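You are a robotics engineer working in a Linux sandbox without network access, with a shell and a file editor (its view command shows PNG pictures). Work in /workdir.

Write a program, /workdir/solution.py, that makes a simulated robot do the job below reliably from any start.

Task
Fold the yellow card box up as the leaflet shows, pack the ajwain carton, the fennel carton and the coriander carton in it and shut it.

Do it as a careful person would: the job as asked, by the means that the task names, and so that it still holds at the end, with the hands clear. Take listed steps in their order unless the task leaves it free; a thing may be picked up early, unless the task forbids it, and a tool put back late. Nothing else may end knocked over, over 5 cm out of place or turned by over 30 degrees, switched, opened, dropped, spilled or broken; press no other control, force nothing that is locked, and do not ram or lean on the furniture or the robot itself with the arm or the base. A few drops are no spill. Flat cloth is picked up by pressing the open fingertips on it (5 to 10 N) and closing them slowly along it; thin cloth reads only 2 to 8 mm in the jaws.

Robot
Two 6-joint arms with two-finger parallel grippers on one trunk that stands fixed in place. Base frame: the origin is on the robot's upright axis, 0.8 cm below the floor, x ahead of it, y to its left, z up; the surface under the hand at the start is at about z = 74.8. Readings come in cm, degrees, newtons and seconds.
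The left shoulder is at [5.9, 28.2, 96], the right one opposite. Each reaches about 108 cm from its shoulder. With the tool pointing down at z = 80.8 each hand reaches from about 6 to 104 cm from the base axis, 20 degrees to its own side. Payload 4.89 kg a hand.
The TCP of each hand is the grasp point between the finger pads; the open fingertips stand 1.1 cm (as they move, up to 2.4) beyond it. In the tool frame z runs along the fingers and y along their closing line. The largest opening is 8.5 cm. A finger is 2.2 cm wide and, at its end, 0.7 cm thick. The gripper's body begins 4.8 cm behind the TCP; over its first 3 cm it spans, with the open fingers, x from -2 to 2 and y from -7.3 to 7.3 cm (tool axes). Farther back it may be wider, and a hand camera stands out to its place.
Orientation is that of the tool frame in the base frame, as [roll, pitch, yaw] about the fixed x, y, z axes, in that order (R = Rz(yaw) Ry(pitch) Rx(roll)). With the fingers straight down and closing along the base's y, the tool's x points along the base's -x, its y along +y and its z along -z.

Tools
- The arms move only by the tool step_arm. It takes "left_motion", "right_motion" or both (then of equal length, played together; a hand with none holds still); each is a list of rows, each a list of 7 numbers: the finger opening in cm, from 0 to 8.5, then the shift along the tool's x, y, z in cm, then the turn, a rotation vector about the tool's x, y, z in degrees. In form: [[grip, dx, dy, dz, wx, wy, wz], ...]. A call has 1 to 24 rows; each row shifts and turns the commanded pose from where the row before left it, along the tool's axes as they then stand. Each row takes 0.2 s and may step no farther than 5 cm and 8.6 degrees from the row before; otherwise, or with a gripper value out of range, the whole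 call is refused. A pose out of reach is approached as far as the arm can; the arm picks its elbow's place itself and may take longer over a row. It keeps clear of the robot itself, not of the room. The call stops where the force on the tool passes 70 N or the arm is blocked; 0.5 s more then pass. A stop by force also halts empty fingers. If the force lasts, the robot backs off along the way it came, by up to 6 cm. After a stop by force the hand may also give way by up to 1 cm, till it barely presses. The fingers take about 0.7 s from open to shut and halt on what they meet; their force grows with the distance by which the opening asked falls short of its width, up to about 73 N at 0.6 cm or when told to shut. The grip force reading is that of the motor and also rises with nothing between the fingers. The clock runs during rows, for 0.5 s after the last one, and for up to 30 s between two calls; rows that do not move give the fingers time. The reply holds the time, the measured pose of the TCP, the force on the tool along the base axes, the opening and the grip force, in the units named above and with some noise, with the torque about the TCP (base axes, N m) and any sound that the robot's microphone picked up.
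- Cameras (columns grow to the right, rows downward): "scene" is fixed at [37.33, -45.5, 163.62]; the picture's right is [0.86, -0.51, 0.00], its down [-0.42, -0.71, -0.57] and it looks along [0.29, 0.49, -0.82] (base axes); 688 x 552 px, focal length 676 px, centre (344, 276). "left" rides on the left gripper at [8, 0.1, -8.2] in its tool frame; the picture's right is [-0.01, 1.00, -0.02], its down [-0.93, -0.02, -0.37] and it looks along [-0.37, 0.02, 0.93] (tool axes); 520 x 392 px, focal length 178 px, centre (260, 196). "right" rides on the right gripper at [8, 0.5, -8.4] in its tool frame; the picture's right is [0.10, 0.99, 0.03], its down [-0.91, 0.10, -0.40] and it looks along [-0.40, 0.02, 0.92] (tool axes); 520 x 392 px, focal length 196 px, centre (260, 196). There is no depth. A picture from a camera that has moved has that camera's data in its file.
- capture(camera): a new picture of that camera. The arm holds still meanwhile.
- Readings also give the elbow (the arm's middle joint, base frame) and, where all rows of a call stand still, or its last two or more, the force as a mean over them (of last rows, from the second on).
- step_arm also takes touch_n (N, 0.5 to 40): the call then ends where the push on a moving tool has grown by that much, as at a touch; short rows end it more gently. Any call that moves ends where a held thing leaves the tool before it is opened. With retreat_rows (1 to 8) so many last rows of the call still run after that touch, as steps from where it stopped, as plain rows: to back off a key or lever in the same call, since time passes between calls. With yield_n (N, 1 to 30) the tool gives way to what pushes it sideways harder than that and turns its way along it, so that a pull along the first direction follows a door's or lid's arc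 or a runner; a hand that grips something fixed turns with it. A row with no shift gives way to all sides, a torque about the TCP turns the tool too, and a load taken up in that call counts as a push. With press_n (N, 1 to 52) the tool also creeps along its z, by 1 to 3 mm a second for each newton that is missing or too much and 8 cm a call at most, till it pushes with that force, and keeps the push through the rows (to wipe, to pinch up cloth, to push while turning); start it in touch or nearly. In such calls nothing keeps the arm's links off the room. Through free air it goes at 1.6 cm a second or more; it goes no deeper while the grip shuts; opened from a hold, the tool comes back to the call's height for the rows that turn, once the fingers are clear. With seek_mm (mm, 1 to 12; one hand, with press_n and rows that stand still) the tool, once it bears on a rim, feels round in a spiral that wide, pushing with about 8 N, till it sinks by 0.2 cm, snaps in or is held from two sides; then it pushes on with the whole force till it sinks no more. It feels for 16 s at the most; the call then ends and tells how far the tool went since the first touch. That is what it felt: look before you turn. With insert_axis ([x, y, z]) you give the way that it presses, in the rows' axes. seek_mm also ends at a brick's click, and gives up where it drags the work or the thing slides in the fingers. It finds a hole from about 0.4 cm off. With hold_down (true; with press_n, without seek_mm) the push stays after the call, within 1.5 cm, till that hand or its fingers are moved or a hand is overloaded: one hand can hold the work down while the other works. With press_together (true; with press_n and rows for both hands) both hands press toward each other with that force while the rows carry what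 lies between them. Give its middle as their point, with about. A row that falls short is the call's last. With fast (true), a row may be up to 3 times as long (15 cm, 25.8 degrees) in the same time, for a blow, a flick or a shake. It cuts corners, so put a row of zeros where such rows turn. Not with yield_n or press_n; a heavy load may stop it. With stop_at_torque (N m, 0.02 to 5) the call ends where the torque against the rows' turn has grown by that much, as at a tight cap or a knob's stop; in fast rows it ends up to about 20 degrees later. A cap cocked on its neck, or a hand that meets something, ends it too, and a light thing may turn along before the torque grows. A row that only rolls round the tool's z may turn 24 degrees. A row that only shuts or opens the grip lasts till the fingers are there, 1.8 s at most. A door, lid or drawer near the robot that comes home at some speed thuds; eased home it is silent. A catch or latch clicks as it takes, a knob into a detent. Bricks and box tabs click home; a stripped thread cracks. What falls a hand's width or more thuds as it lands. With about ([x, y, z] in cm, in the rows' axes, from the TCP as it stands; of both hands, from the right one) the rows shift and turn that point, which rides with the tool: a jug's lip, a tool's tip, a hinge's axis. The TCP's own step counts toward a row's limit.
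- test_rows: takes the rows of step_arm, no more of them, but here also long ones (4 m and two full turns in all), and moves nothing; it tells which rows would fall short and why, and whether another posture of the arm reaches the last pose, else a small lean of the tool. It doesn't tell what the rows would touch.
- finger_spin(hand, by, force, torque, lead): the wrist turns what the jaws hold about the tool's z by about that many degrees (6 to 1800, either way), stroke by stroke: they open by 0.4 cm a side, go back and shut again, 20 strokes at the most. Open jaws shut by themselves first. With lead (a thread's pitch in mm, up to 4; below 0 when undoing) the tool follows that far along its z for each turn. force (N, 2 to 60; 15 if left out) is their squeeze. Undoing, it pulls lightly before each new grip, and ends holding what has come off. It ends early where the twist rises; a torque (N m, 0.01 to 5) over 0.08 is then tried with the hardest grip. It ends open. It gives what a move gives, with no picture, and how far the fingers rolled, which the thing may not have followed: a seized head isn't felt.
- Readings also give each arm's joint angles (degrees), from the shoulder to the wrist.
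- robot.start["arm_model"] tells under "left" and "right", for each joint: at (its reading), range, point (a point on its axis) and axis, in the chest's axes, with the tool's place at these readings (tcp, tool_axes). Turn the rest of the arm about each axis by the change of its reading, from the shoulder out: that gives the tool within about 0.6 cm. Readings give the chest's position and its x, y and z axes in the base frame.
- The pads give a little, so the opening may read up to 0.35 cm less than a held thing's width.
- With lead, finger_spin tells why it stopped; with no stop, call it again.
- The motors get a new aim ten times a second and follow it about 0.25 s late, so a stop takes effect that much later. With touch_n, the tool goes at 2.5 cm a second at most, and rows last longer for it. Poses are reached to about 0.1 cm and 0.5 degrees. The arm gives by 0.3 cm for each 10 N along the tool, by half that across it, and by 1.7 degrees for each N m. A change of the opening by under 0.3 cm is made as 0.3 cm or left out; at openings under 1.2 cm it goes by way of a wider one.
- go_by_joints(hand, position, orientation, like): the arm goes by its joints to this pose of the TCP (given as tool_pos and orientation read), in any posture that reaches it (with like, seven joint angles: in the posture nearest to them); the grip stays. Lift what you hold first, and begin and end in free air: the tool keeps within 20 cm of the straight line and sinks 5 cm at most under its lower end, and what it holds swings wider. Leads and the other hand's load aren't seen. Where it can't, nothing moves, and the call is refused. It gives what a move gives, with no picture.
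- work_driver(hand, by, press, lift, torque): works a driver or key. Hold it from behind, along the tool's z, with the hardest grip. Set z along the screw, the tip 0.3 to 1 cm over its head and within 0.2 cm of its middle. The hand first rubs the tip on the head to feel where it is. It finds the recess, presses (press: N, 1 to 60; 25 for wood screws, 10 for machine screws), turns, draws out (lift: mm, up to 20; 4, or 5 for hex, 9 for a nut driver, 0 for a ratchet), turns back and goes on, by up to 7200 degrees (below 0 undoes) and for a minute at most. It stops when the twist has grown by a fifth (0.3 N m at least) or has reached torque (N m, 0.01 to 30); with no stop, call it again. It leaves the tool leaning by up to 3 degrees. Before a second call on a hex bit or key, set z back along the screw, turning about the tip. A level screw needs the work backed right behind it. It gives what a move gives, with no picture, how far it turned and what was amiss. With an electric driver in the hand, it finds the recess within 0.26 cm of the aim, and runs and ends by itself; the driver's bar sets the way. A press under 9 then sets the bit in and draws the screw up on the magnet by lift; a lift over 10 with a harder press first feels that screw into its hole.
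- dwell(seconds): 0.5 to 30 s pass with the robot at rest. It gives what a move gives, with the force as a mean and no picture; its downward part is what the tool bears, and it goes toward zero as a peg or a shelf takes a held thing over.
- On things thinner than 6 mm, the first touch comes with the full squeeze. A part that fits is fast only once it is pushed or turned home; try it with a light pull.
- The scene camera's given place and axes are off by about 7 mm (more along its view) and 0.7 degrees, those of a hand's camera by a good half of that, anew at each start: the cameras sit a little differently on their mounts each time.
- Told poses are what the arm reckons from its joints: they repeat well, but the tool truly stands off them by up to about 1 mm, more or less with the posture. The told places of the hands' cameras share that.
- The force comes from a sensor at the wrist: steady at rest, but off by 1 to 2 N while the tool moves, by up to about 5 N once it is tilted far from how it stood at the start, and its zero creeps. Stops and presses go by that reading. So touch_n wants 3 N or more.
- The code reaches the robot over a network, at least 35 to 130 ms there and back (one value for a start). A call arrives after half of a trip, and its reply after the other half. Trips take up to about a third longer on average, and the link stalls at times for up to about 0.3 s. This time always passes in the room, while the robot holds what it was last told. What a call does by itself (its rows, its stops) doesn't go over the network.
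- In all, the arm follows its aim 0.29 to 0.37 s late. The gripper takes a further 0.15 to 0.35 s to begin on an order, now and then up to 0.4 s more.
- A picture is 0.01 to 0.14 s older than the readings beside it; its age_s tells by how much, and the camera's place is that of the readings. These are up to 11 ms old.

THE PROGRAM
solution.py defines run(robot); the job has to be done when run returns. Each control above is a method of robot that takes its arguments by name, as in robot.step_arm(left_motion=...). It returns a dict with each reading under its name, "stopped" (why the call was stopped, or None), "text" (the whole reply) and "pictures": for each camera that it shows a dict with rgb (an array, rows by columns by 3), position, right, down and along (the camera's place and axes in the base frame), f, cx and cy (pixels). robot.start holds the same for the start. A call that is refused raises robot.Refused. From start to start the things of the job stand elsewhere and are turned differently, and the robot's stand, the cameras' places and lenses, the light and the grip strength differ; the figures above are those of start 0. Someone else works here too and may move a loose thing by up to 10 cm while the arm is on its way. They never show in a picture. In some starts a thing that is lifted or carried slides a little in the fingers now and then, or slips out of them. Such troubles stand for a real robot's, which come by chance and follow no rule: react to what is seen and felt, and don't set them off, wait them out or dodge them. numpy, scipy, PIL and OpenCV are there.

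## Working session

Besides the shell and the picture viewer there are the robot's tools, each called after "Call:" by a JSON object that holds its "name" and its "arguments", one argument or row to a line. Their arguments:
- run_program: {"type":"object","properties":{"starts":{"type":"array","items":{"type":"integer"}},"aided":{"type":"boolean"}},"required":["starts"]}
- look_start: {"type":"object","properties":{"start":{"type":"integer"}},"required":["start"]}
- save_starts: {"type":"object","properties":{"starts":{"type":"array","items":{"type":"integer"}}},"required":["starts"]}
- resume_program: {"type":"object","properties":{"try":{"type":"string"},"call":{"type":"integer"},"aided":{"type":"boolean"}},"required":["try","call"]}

Start 0 reads:
time: 0.0
left_tool_pos: [66.43, 28.09, 101.29]
left_orientation: [-180.0, 0.0, -180.0]
left_ft_force: [0.0, 0.0, 0.0]
left_ft_torque: [0.0, 0.0, 0.0]
left_opening: 8.52
left_finger_force: 0.1
left_joint angles: [0.5, 17.7, 0.0, 88.6, 106.3, 90.0, 0.5]
left_elbow: [18.91, 41.21, 136.52]
right_tool_pos: [68.16, -40.94, 106.89]
right_orientation: [-180.0, 0.0, 180.0]
right_ft_force: [0.0, 0.0, 0.0]
right_ft_torque: [0.0, 0.0, 0.0]
right_opening: 8.52
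right_finger_force: 0.1
right_joint angles: [-11.5, 16.3, 0.0, 82.0, 98.3, 90.0, -11.5]
right_elbow: [17.79, -43.72, 136.81]
chest position: [0.01, 0.01, 96.01]
chest axes: [[1.0, 0.0, 0.0], [0.0, 1.0, 0.0], [0.0, 0.0, 1.0]]
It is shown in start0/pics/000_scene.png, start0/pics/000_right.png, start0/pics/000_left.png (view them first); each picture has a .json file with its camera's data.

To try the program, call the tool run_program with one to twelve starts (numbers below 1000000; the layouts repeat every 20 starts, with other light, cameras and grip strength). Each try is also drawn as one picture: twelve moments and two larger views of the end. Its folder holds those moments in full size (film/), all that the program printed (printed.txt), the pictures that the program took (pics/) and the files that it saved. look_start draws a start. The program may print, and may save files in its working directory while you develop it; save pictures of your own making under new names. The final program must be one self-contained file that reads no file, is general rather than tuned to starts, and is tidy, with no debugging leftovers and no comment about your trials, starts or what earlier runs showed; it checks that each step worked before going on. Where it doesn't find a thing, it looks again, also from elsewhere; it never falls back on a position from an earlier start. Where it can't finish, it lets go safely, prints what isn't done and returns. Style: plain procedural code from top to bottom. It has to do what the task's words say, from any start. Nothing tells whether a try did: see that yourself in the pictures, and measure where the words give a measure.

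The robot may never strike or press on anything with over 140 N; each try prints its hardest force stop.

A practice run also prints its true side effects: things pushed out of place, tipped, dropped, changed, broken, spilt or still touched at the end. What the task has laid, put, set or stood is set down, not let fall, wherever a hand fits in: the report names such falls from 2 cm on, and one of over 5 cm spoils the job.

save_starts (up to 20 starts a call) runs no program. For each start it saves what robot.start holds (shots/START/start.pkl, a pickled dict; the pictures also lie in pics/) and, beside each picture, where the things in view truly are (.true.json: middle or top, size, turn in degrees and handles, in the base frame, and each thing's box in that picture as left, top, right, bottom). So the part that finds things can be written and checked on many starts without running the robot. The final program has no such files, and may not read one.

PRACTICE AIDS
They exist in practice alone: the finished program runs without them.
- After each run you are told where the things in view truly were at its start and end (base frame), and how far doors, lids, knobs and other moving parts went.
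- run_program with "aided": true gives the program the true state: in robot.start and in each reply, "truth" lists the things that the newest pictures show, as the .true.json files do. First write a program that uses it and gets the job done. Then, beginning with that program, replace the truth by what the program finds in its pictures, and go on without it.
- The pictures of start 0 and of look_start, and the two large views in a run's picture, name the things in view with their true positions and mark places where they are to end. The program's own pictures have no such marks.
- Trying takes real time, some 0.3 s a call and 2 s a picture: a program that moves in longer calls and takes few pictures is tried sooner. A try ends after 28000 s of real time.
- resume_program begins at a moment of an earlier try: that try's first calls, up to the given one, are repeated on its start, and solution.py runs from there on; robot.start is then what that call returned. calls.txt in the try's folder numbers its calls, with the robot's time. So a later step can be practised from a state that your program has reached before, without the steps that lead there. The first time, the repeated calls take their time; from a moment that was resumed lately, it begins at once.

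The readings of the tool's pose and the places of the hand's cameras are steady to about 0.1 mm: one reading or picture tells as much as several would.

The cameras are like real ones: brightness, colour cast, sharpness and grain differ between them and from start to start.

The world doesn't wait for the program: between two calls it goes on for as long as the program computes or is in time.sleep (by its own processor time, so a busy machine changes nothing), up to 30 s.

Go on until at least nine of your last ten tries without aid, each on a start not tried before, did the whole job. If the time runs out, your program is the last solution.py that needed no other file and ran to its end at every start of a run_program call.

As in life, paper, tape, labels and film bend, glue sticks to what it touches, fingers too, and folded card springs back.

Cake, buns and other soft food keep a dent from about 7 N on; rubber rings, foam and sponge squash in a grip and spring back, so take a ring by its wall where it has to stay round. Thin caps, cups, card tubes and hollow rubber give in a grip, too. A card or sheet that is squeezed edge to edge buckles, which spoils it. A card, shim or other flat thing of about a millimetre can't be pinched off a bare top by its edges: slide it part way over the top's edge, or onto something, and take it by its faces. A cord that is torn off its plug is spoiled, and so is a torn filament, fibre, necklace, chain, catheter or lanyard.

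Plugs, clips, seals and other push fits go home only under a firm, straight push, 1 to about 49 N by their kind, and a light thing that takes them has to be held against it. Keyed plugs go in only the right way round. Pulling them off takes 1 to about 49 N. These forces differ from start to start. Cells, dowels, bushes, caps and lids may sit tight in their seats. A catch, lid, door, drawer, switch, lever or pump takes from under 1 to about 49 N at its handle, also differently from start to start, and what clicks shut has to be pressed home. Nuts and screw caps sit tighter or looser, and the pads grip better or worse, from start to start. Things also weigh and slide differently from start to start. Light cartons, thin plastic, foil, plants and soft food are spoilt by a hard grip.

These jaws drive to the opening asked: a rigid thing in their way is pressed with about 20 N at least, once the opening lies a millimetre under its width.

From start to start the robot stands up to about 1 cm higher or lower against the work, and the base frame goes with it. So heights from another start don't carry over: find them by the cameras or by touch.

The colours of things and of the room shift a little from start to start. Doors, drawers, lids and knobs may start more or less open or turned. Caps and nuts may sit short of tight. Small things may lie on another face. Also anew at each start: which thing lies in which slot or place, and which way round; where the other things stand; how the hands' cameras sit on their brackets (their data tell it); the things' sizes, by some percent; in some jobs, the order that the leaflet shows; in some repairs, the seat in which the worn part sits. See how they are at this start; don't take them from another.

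```bash
cd /workdir; ls -laR . | head -50; cat start0/pics/*.json; nproc; free -g; python3 -V
```

```text
.:
total 16
drwxr-xr-x  4 agent agent 4096 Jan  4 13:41 .
drwxr-xr-x 22 root  root  4096 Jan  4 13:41 ..
drwxr-xr-x  2 agent agent 4096 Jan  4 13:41 pics
drwxr-xr-x  3 agent agent 4096 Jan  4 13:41 start0

./pics:
total 8
drwxr-xr-x 2 agent agent 4096 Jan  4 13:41 .
drwxr-xr-x 4 agent agent 4096 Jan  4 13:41 ..

./start0:
total 12
drwxr-xr-x 3 agent agent 4096 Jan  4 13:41 .
drwxr-xr-x 4 agent agent 4096 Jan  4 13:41 ..
drwxr-xr-x 2 agent agent 4096 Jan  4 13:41 pics

./start0/pics:
total 1108
drwxr-xr-x 2 agent agent   4096 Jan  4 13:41 .
drwxr-xr-x 3 agent agent   4096 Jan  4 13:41 ..
-rw-r--r-- 1 agent agent    195 Jan  1  1970 000_left.json
-rw-r--r-- 1 agent agent 261785 Jan  1  1970 000_left.png
-rw-r--r-- 1 agent agent    198 Jan  1  1970 000_right.json
-rw-r--r-- 1 agent agent 326406 Jan  1  1970 000_right.png
-rw-r--r-- 1 agent agent    195 Jan  1  1970 000_scene.json
-rw-r--r-- 1 agent agent 520999 Jan  1  1970 000_scene.png
{"position": [58.28, 28.13, 109.52], "right": [0.0081, 0.9997, 0.0231], "down": [0.9286, -0.0161, 0.3707], "along": [0.371, 0.0185, -0.9284], "f": 177.8, "cx": 260.0, "cy": 196.0, "age_s": 0.036}{"position": [60.23, -40.43, 115.36], "right": [-0.1023, 0.9944, -0.0261], "down": [0.9098, 0.1042, 0.4018], "along": [0.4022, 0.0174, -0.9154], "f": 195.6, "cx": 260.0, "cy": 196.0, "age_s": 0.034}{"position": [37.33, -45.5, 163.62], "right": [0.8618, -0.5072, 0.0], "down": [-0.4178, -0.7099, -0.567], "along": [0.2876, 0.4886, -0.8237], "f": 676.0, "cx": 344.0, "cy": 276.0, "age_s": 0.107}2
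               total        used        free      shared  buff/cache   available
Mem:               3           0           3           0           0           3
Swap:              0           0           0
Python 3.13.15
```

View /workdir/start0/pics/000_scene.png

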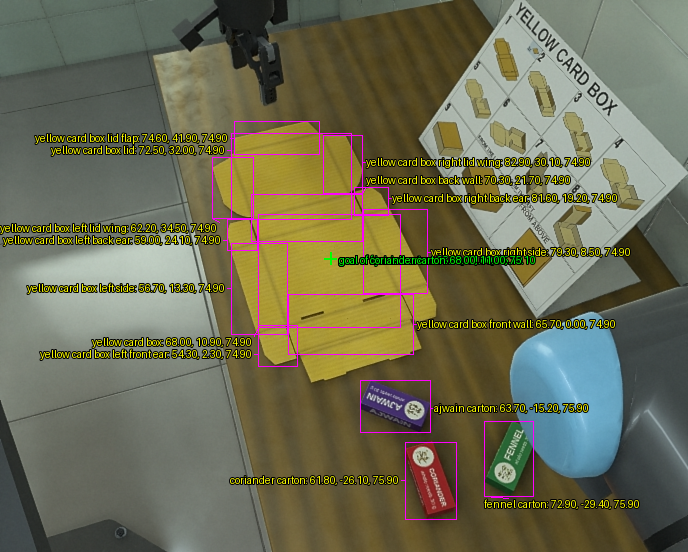

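View /workdir/start0/pics/000_right.png

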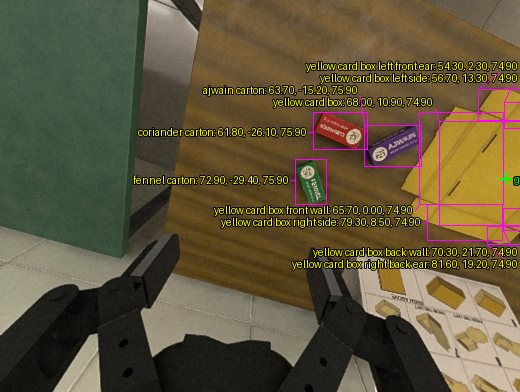

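View /workdir/start0/pics/000_left.png

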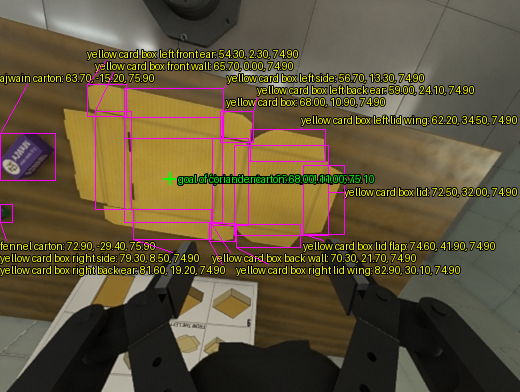

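Call:
{"name": "save_starts", "arguments": {
  "starts": [0,1,2,3,4,5,6,7,8,9,10,11,12,13,14,15,16,17,18,19]
}}

```text
shots/0: start.pkl, pics/000_scene.true.json, pics/000_right.true.json, pics/000_left.true.json
shots/1: start.pkl, pics/000_scene.true.json, pics/000_right.true.json, pics/000_left.true.json
shots/2: start.pkl, pics/000_scene.true.json, pics/000_right.true.json, pics/000_left.true.json
shots/3: start.pkl, pics/000_scene.true.json, pics/000_right.true.json, pics/000_left.true.json
shots/4: start.pkl, pics/000_scene.true.json, pics/000_right.true.json, pics/000_left.true.json
shots/5: start.pkl, pics/000_scene.true.json, pics/000_right.true.json, pics/000_left.true.json
shots/6: start.pkl, pics/000_scene.true.json, pics/000_right.true.json, pics/000_left.true.json
shots/7: start.pkl, pics/000_scene.true.json, pics/000_right.true.json, pics/000_left.true.json
shots/8: start.pkl, pics/000_scene.true.json, pics/000_right.true.json, pics/000_left.true.json
shots/9: start.pkl, pics/000_scene.true.json, pics/000_right.true.json, pics/000_left.true.json
shots/10: start.pkl, pics/000_scene.true.json, pics/000_right.true.json, pics/000_left.true.json
shots/11: start.pkl, pics/000_scene.true.json, pics/000_right.true.json, pics/000_left.true.json
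shots/12: start.pkl, pics/000_scene.true.json, pics/000_right.true.json, pics/000_left.true.json
shots/13: start.pkl, pics/000_scene.true.json, pics/000_right.true.json, pics/000_left.true.json
shots/14: start.pkl, pics/000_scene.true.json, pics/000_right.true.json, pics/000_left.true.json
shots/15: start.pkl, pics/000_scene.true.json, pics/000_right.true.json, pics/000_left.true.json
shots/16: start.pkl, pics/000_scene.true.json, pics/000_right.true.json, pics/000_left.true.json
shots/17: start.pkl, pics/000_scene.true.json, pics/000_right.true.json, pics/000_left.true.json
shots/18: start.pkl, pics/000_scene.true.json, pics/000_right.true.json, pics/000_left.true.json
shots/19: start.pkl, pics/000_scene.true.json, pics/000_right.true.json, pics/000_left.true.json
```

```bash
cd /workdir; ls shots/0 shots/0/pics; cat shots/0/pics/000_scene.true.json; python3 -c "
import pickle
d=pickle.load(open('shots/0/start.pkl','rb'))
for k,v in d.items():
    if k!='pictures': print(k,v)
print({k:{kk:(vv if kk!='rgb' else vv.shape) for kk,vv in v.items()} for k,v in d['pictures'].items()})
"; pip list 2>/dev/null
```

```text
shots/0:
pics
start.pkl

shots/0/pics:
000_left.json
000_left.png
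000_left.true.json
000_right.json
000_right.png
000_right.true.json
000_scene.json
000_scene.png
000_scene.true.json
{"time_s": 0.0, "things": [{"name": "yellow card box", "centre": [68.0, 10.9, 74.9], "size": [18.3, 17.3, 0.3], "yaw": -12.0, "tilt": 0, "foot_top_z": [74.8, 75.1], "box": [258, 214, 400, 327]}, {"name": "ajwain carton", "centre": [63.7, -15.2, 75.9], "size": [8.9, 3.8, 2.2], "yaw": 126.0, "tilt": 0, "foot_top_z": [74.8, 76.9], "box": [360, 380, 430, 432]}, {"name": "yellow card box inside", "top": [68.0, 11.0, 75.1], "size": [15.6, 13.6], "yaw": -12.0}, {"name": "fennel carton", "centre": [72.9, -29.4, 75.9], "size": [8.9, 3.8, 2.2], "yaw": 29.0, "tilt": 0, "foot_top_z": [74.8, 76.9], "box": [484, 421, 533, 496]}, {"name": "coriander carton", "centre": [61.8, -26.1, 75.9], "size": [8.9, 3.8, 2.2], "yaw": -106.0, "tilt": 0, "foot_top_z": [74.8, 76.9], "box": [405, 442, 456, 519]}, {"name": "yellow card box lid", "centre": [72.5, 32.0, 74.9], "moves": "turns", "axis": [0.98, -0.21, 0.0], "pivot": [70.8, 24.0, 74.9], "now": 0.0, "shut_open": [90.0, 0.0], "box": [231, 133, 351, 219]}, {"name": "yellow card box back wall", "centre": [70.3, 21.7, 74.9], "moves": "turns", "axis": [0.98, -0.21, 0.0], "pivot": [69.8, 19.3, 74.9], "now": -0.0, "shut_open": [90.0, 0.0], "box": [251, 194, 362, 241]}, {"name": "yellow card box left lid wing", "centre": [62.2, 34.5, 74.9], "handles": [[61.1, 35.9, 74.9]], "moves": "turns", "axis": [0.21, 0.98, 0.0], "pivot": [64.0, 33.9, 74.9], "now": 0.0, "shut_open": [90.0, 0.0], "box": [212, 157, 253, 218]}, {"name": "yellow card box left back ear", "centre": [59.0, 24.1, 74.9], "handles": [[60.4, 25.9, 74.9]], "moves": "turns", "axis": [0.98, -0.21, 0.0], "pivot": [58.3, 21.4, 74.9], "now": 0.0, "shut_open": [90.0, 0.0], "box": [227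, 219, 257, 250]}, {"name": "yellow card box lid flap", "centre": [74.6, 41.9, 74.9], "handles": [[74.9, 43.1, 74.9]], "moves": "turns", "axis": [0.98, -0.21, 0.0], "pivot": [74.2, 40.0, 74.9], "now": 0.0, "shut_open": [90.0, 0.0], "box": [234, 121, 319, 154]}, {"name": "yellow card box right lid wing", "centre": [82.9, 30.1, 74.9], "handles": [[84.4, 30.9, 74.9]], "moves": "turns", "axis": [-0.21, -0.98, 0.0], "pivot": [81.0, 30.2, 74.9], "now": 0.0, "shut_open": [90.0, 0.0], "box": [323, 135, 362, 193]}, {"name": "yellow card box right back ear", "centre": [81.6, 19.2, 74.9], "handles": [[81.6, 21.3, 74.9]], "moves": "turns", "axis": [0.98, -0.21, 0.0], "pivot": [81.1, 16.6, 74.9], "now": 0.0, "shut_open": [90.0, 0.0], "box": [354, 187, 388, 215]}, {"name": "yellow card box left side", "centre": [56.7, 13.3, 74.9], "moves": "turns", "axis": [0.21, 0.98, 0.0], "pivot": [59.0, 12.8, 74.9], "now": 0.0, "shut_open": [90.0, 0.0], "box": [231, 243, 287, 334]}, {"name": "yellow card box right side", "centre": [79.3, 8.5, 74.9], "moves": "turns", "axis": [-0.21, -0.98, 0.0], "pivot": [76.9, 9.0, 74.9], "now": 0.0, "shut_open": [90.0, 0.0], "box": [363, 209, 427, 293]}, {"name": "yellow card box front wall", "centre": [65.7, 0.0, 74.9], "moves": "turns", "axis": [-0.98, 0.21, 0.0], "pivot": [66.2, 2.4, 74.9], "now": -0.0, "shut_open": [90.0, 0.0], "box": [288, 294, 413, 354]}, {"name": "yellow card box left front ear", "centre": [54.3, 2.3, 74.9], "handles": [[54.8, -0.1, 74.9]], "moves": "turns", "axis": [-0.98, 0.21, 0.0], "pivot": [54.9, 5.2, 74.9], "now": -0.0, "shut_open": [90.0, 0.0], "box": [258, 325, 297, 366]}]}stopped None
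text time: 0.0
left_tool_pos: [66.43, 28.09, 101.29]
left_orientation: [-180.0, 0.0, -180.0]
left_ft_force: [0.0, 0.0, 0.0]
left_ft_torque: [0.0, 0.0, 0.0]
left_opening: 8.52
left_finger_force: 0.1
left_joint angles: [0.5, 17.7, 0.0, 88.6, 106.3, 90.0, 0.5]
left_elbow: [18.91, 41.21, 136.52]
right_tool_pos: [68.16, -40.94, 106.89]
right_orientation: [-180.0, 0.0, 180.0]
right_ft_force: [0.0, 0.0, 0.0]
right_ft_torque: [0.0, 0.0, 0.0]
right_opening: 8.52
right_finger_force: 0.1
right_joint angles: [-11.5, 16.3, 0.0, 82.0, 98.3, 90.0, -11.5]
right_elbow: [17.79, -43.72, 136.81]
chest position: [0.01, 0.01, 96.01]
chest axes: [[1.0, 0.0, 0.0], [0.0, 1.0, 0.0], [0.0, 0.0, 1.0]]
time 0.0
left_tool_pos [66.43, 28.09, 101.29]
left_orientation [-180.0, 0.0, -180.0]
left_ft_force [0.0, 0.0, 0.0]
left_ft_torque [0.0, 0.0, 0.0]
left_opening 8.52
left_finger_force 0.1
left_joint angles [0.5, 17.7, 0.0, 88.6, 106.3, 90.0, 0.5]
left_elbow [18.91, 41.21, 136.52]
right_tool_pos [68.16, -40.94, 106.89]
right_orientation [-180.0, 0.0, 180.0]
right_ft_force [0.0, 0.0, 0.0]
right_ft_torque [0.0, 0.0, 0.0]
right_opening 8.52
right_finger_force 0.1
right_joint angles [-11.5, 16.3, 0.0, 82.0, 98.3, 90.0, -11.5]
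right_elbow [17.79, -43.72, 136.81]
chest position [0.01, 0.01, 96.01]
chest axes [[1.0, 0.0, 0.0], [0.0, 1.0, 0.0], [0.0, 0.0, 1.0]]
arm_model {'left': {'at': [0.49, 17.68, 0.0, 88.62, 106.29, 89.98, 0.49], 'range': [[-170.0, 170.0], [-95.0, 112.0], [0.0, 0.0], [2.0, 164.0], [-66.0, 273.0], [-170.0, 170.0], [-175.0, 175.0]], 'point': [[6.0, 42.0, 0.0], [5.88, 28.2, 0.0], [5.88, 28.2, 0.0], [18.9, 41.19, 40.49], [56.52, 40.87, 29.49], [56.42, 28.17, 29.49], [66.41, 28.08, 19.49]], 'axis': [[0.0, 0.0, -1.0], [0.0085, 1.0, 0.0], [0.0, 0.0, 0.0], [0.0085, 1.0, 0.0], [-0.0085, -1.0, 0.0], [1.0, -0.0085, -0.0002], [0.0002, 0.0003, 1.0]], 'slides': [False, False, False, False, False, False, False], 'tcp': [66.41, 28.08, 5.28], 'tool_axes': [[-1.0, -0.0001, 0.0002], [-0.0001, 1.0, -0.0003], [-0.0002, -0.0003, -1.0]]}, 'right': {'at': [-11.47, 16.31, 0.0, 82.02, 98.32, 90.0, -11.5], 'range': [[-170.0, 170.0], [-95.0, 112.0], [0.0, 0.0], [2.0, 164.0], [-66.0, 273.0], [-170.0, 170.0], [-175.0, 175.0]], 'point': [[6.0, -42.0, 0.0], [8.74, -28.48, 0.0], [8.74, -28.48, 0.0], [17.84, -43.69, 40.79], [55.85, -51.4, 35.11], [58.37, -38.95, 35.11], [68.17, -40.94, 25.11]], 'axis': [[0.0, 0.0, 1.0], [0.1989, 0.98, 0.0], [0.0, 0.0, 0.0], [0.1989, 0.98, 0.0], [-0.1989, -0.98, 0.0], [-0.98, 0.1989, 0.0001], [-0.0001, 0.0, -1.0]], 'slides': [False, False, False, False, False, False, False], 'tcp': [68.17, -40.94, 10.9], 'tool_axes': [[-1.0, -0.0006, 0.0001], [-0.0006, 1.0, 0.0], [-0.0001, 0.0, -1.0]]}}
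{'scene': {'position': array([ 37.33, -45.5 , 163.62]), 'right': array([ 0.8618, -0.5072,  0.    ]), 'down': array([-0.4178, -0.7099, -0.567 ]), 'along': array([ 0.2876,  0.4886, -0.8237]), 'f': 676.0, 'cx': 344.0, 'cy': 276.0, 'age_s': 0.107, 'rgb': (552, 688, 3)}, 'right': {'position': array([ 60.23, -40.43, 115.36]), 'right': array([-0.1023,  0.9944, -0.0261]), 'down': array([0.9098, 0.1042, 0.4018]), 'along': array([ 0.4022,  0.0174, -0.9154]), 'f': 195.6, 'cx': 260.0, 'cy': 196.0, 'age_s': 0.034, 'rgb': (392, 520, 3)}, 'left': {'position': array([ 58.28,  28.13, 109.52]), 'right': array([0.0081, 0.9997, 0.0231]), 'down': array([ 0.9286, -0.0161,  0.3707]), 'along': array([ 0.371 ,  0.0185, -0.9284]), 'f': 177.8, 'cx': 260.0, 'cy': 196.0, 'age_s': 0.036, 'rgb': (392, 520, 3)}}
```

```bash
cd /workdir; mkdir -p v; python3 -c "
import pickle,cv2,numpy as np
ims=[]
for s in range(20):
    d=pickle.load(open(f'shots/{s}/start.pkl','rb'))
    im=d['pictures']['scene']['rgb'][:,:,::-1].copy()
    cv2.putText(im,str(s),(10,30),0,1,(0,0,255),2)
    ims.append(im)
for k in range(0,20,6):
    g=ims[k:k+6]
    while len(g)<6: g.append(np.zeros_like(ims[0]))
    cv2.imwrite(f'v/m{k//6}.png',np.vstack([np.hstack(g[:3]),np.hstack(g[3:])]))
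cv2.imwrite('v/leaf.png',cv2.resize(ims[0][0:330,400:688],None,fx=4,fy=4,interpolation=cv2.INTER_CUBIC))
cv2.imwrite('v/box.png',cv2.resize(ims[0][100:400,190:460],None,fx=4,fy=4,interpolation=cv2.INTER_CUBIC))
"; python3 -c "import scipy,cv2,numpy;print(scipy.__version__,cv2.__version__,numpy.__version__)"; python3 -c "import matplotlib"; python3 -c "import mujoco"
```

```text
1.16.1 4.12.0 2.3.5Traceback (most recent call last):
  File "<string>", line 1, in <module>
    import matplotlib
ModuleNotFoundError: No module named 'matplotlib'
```

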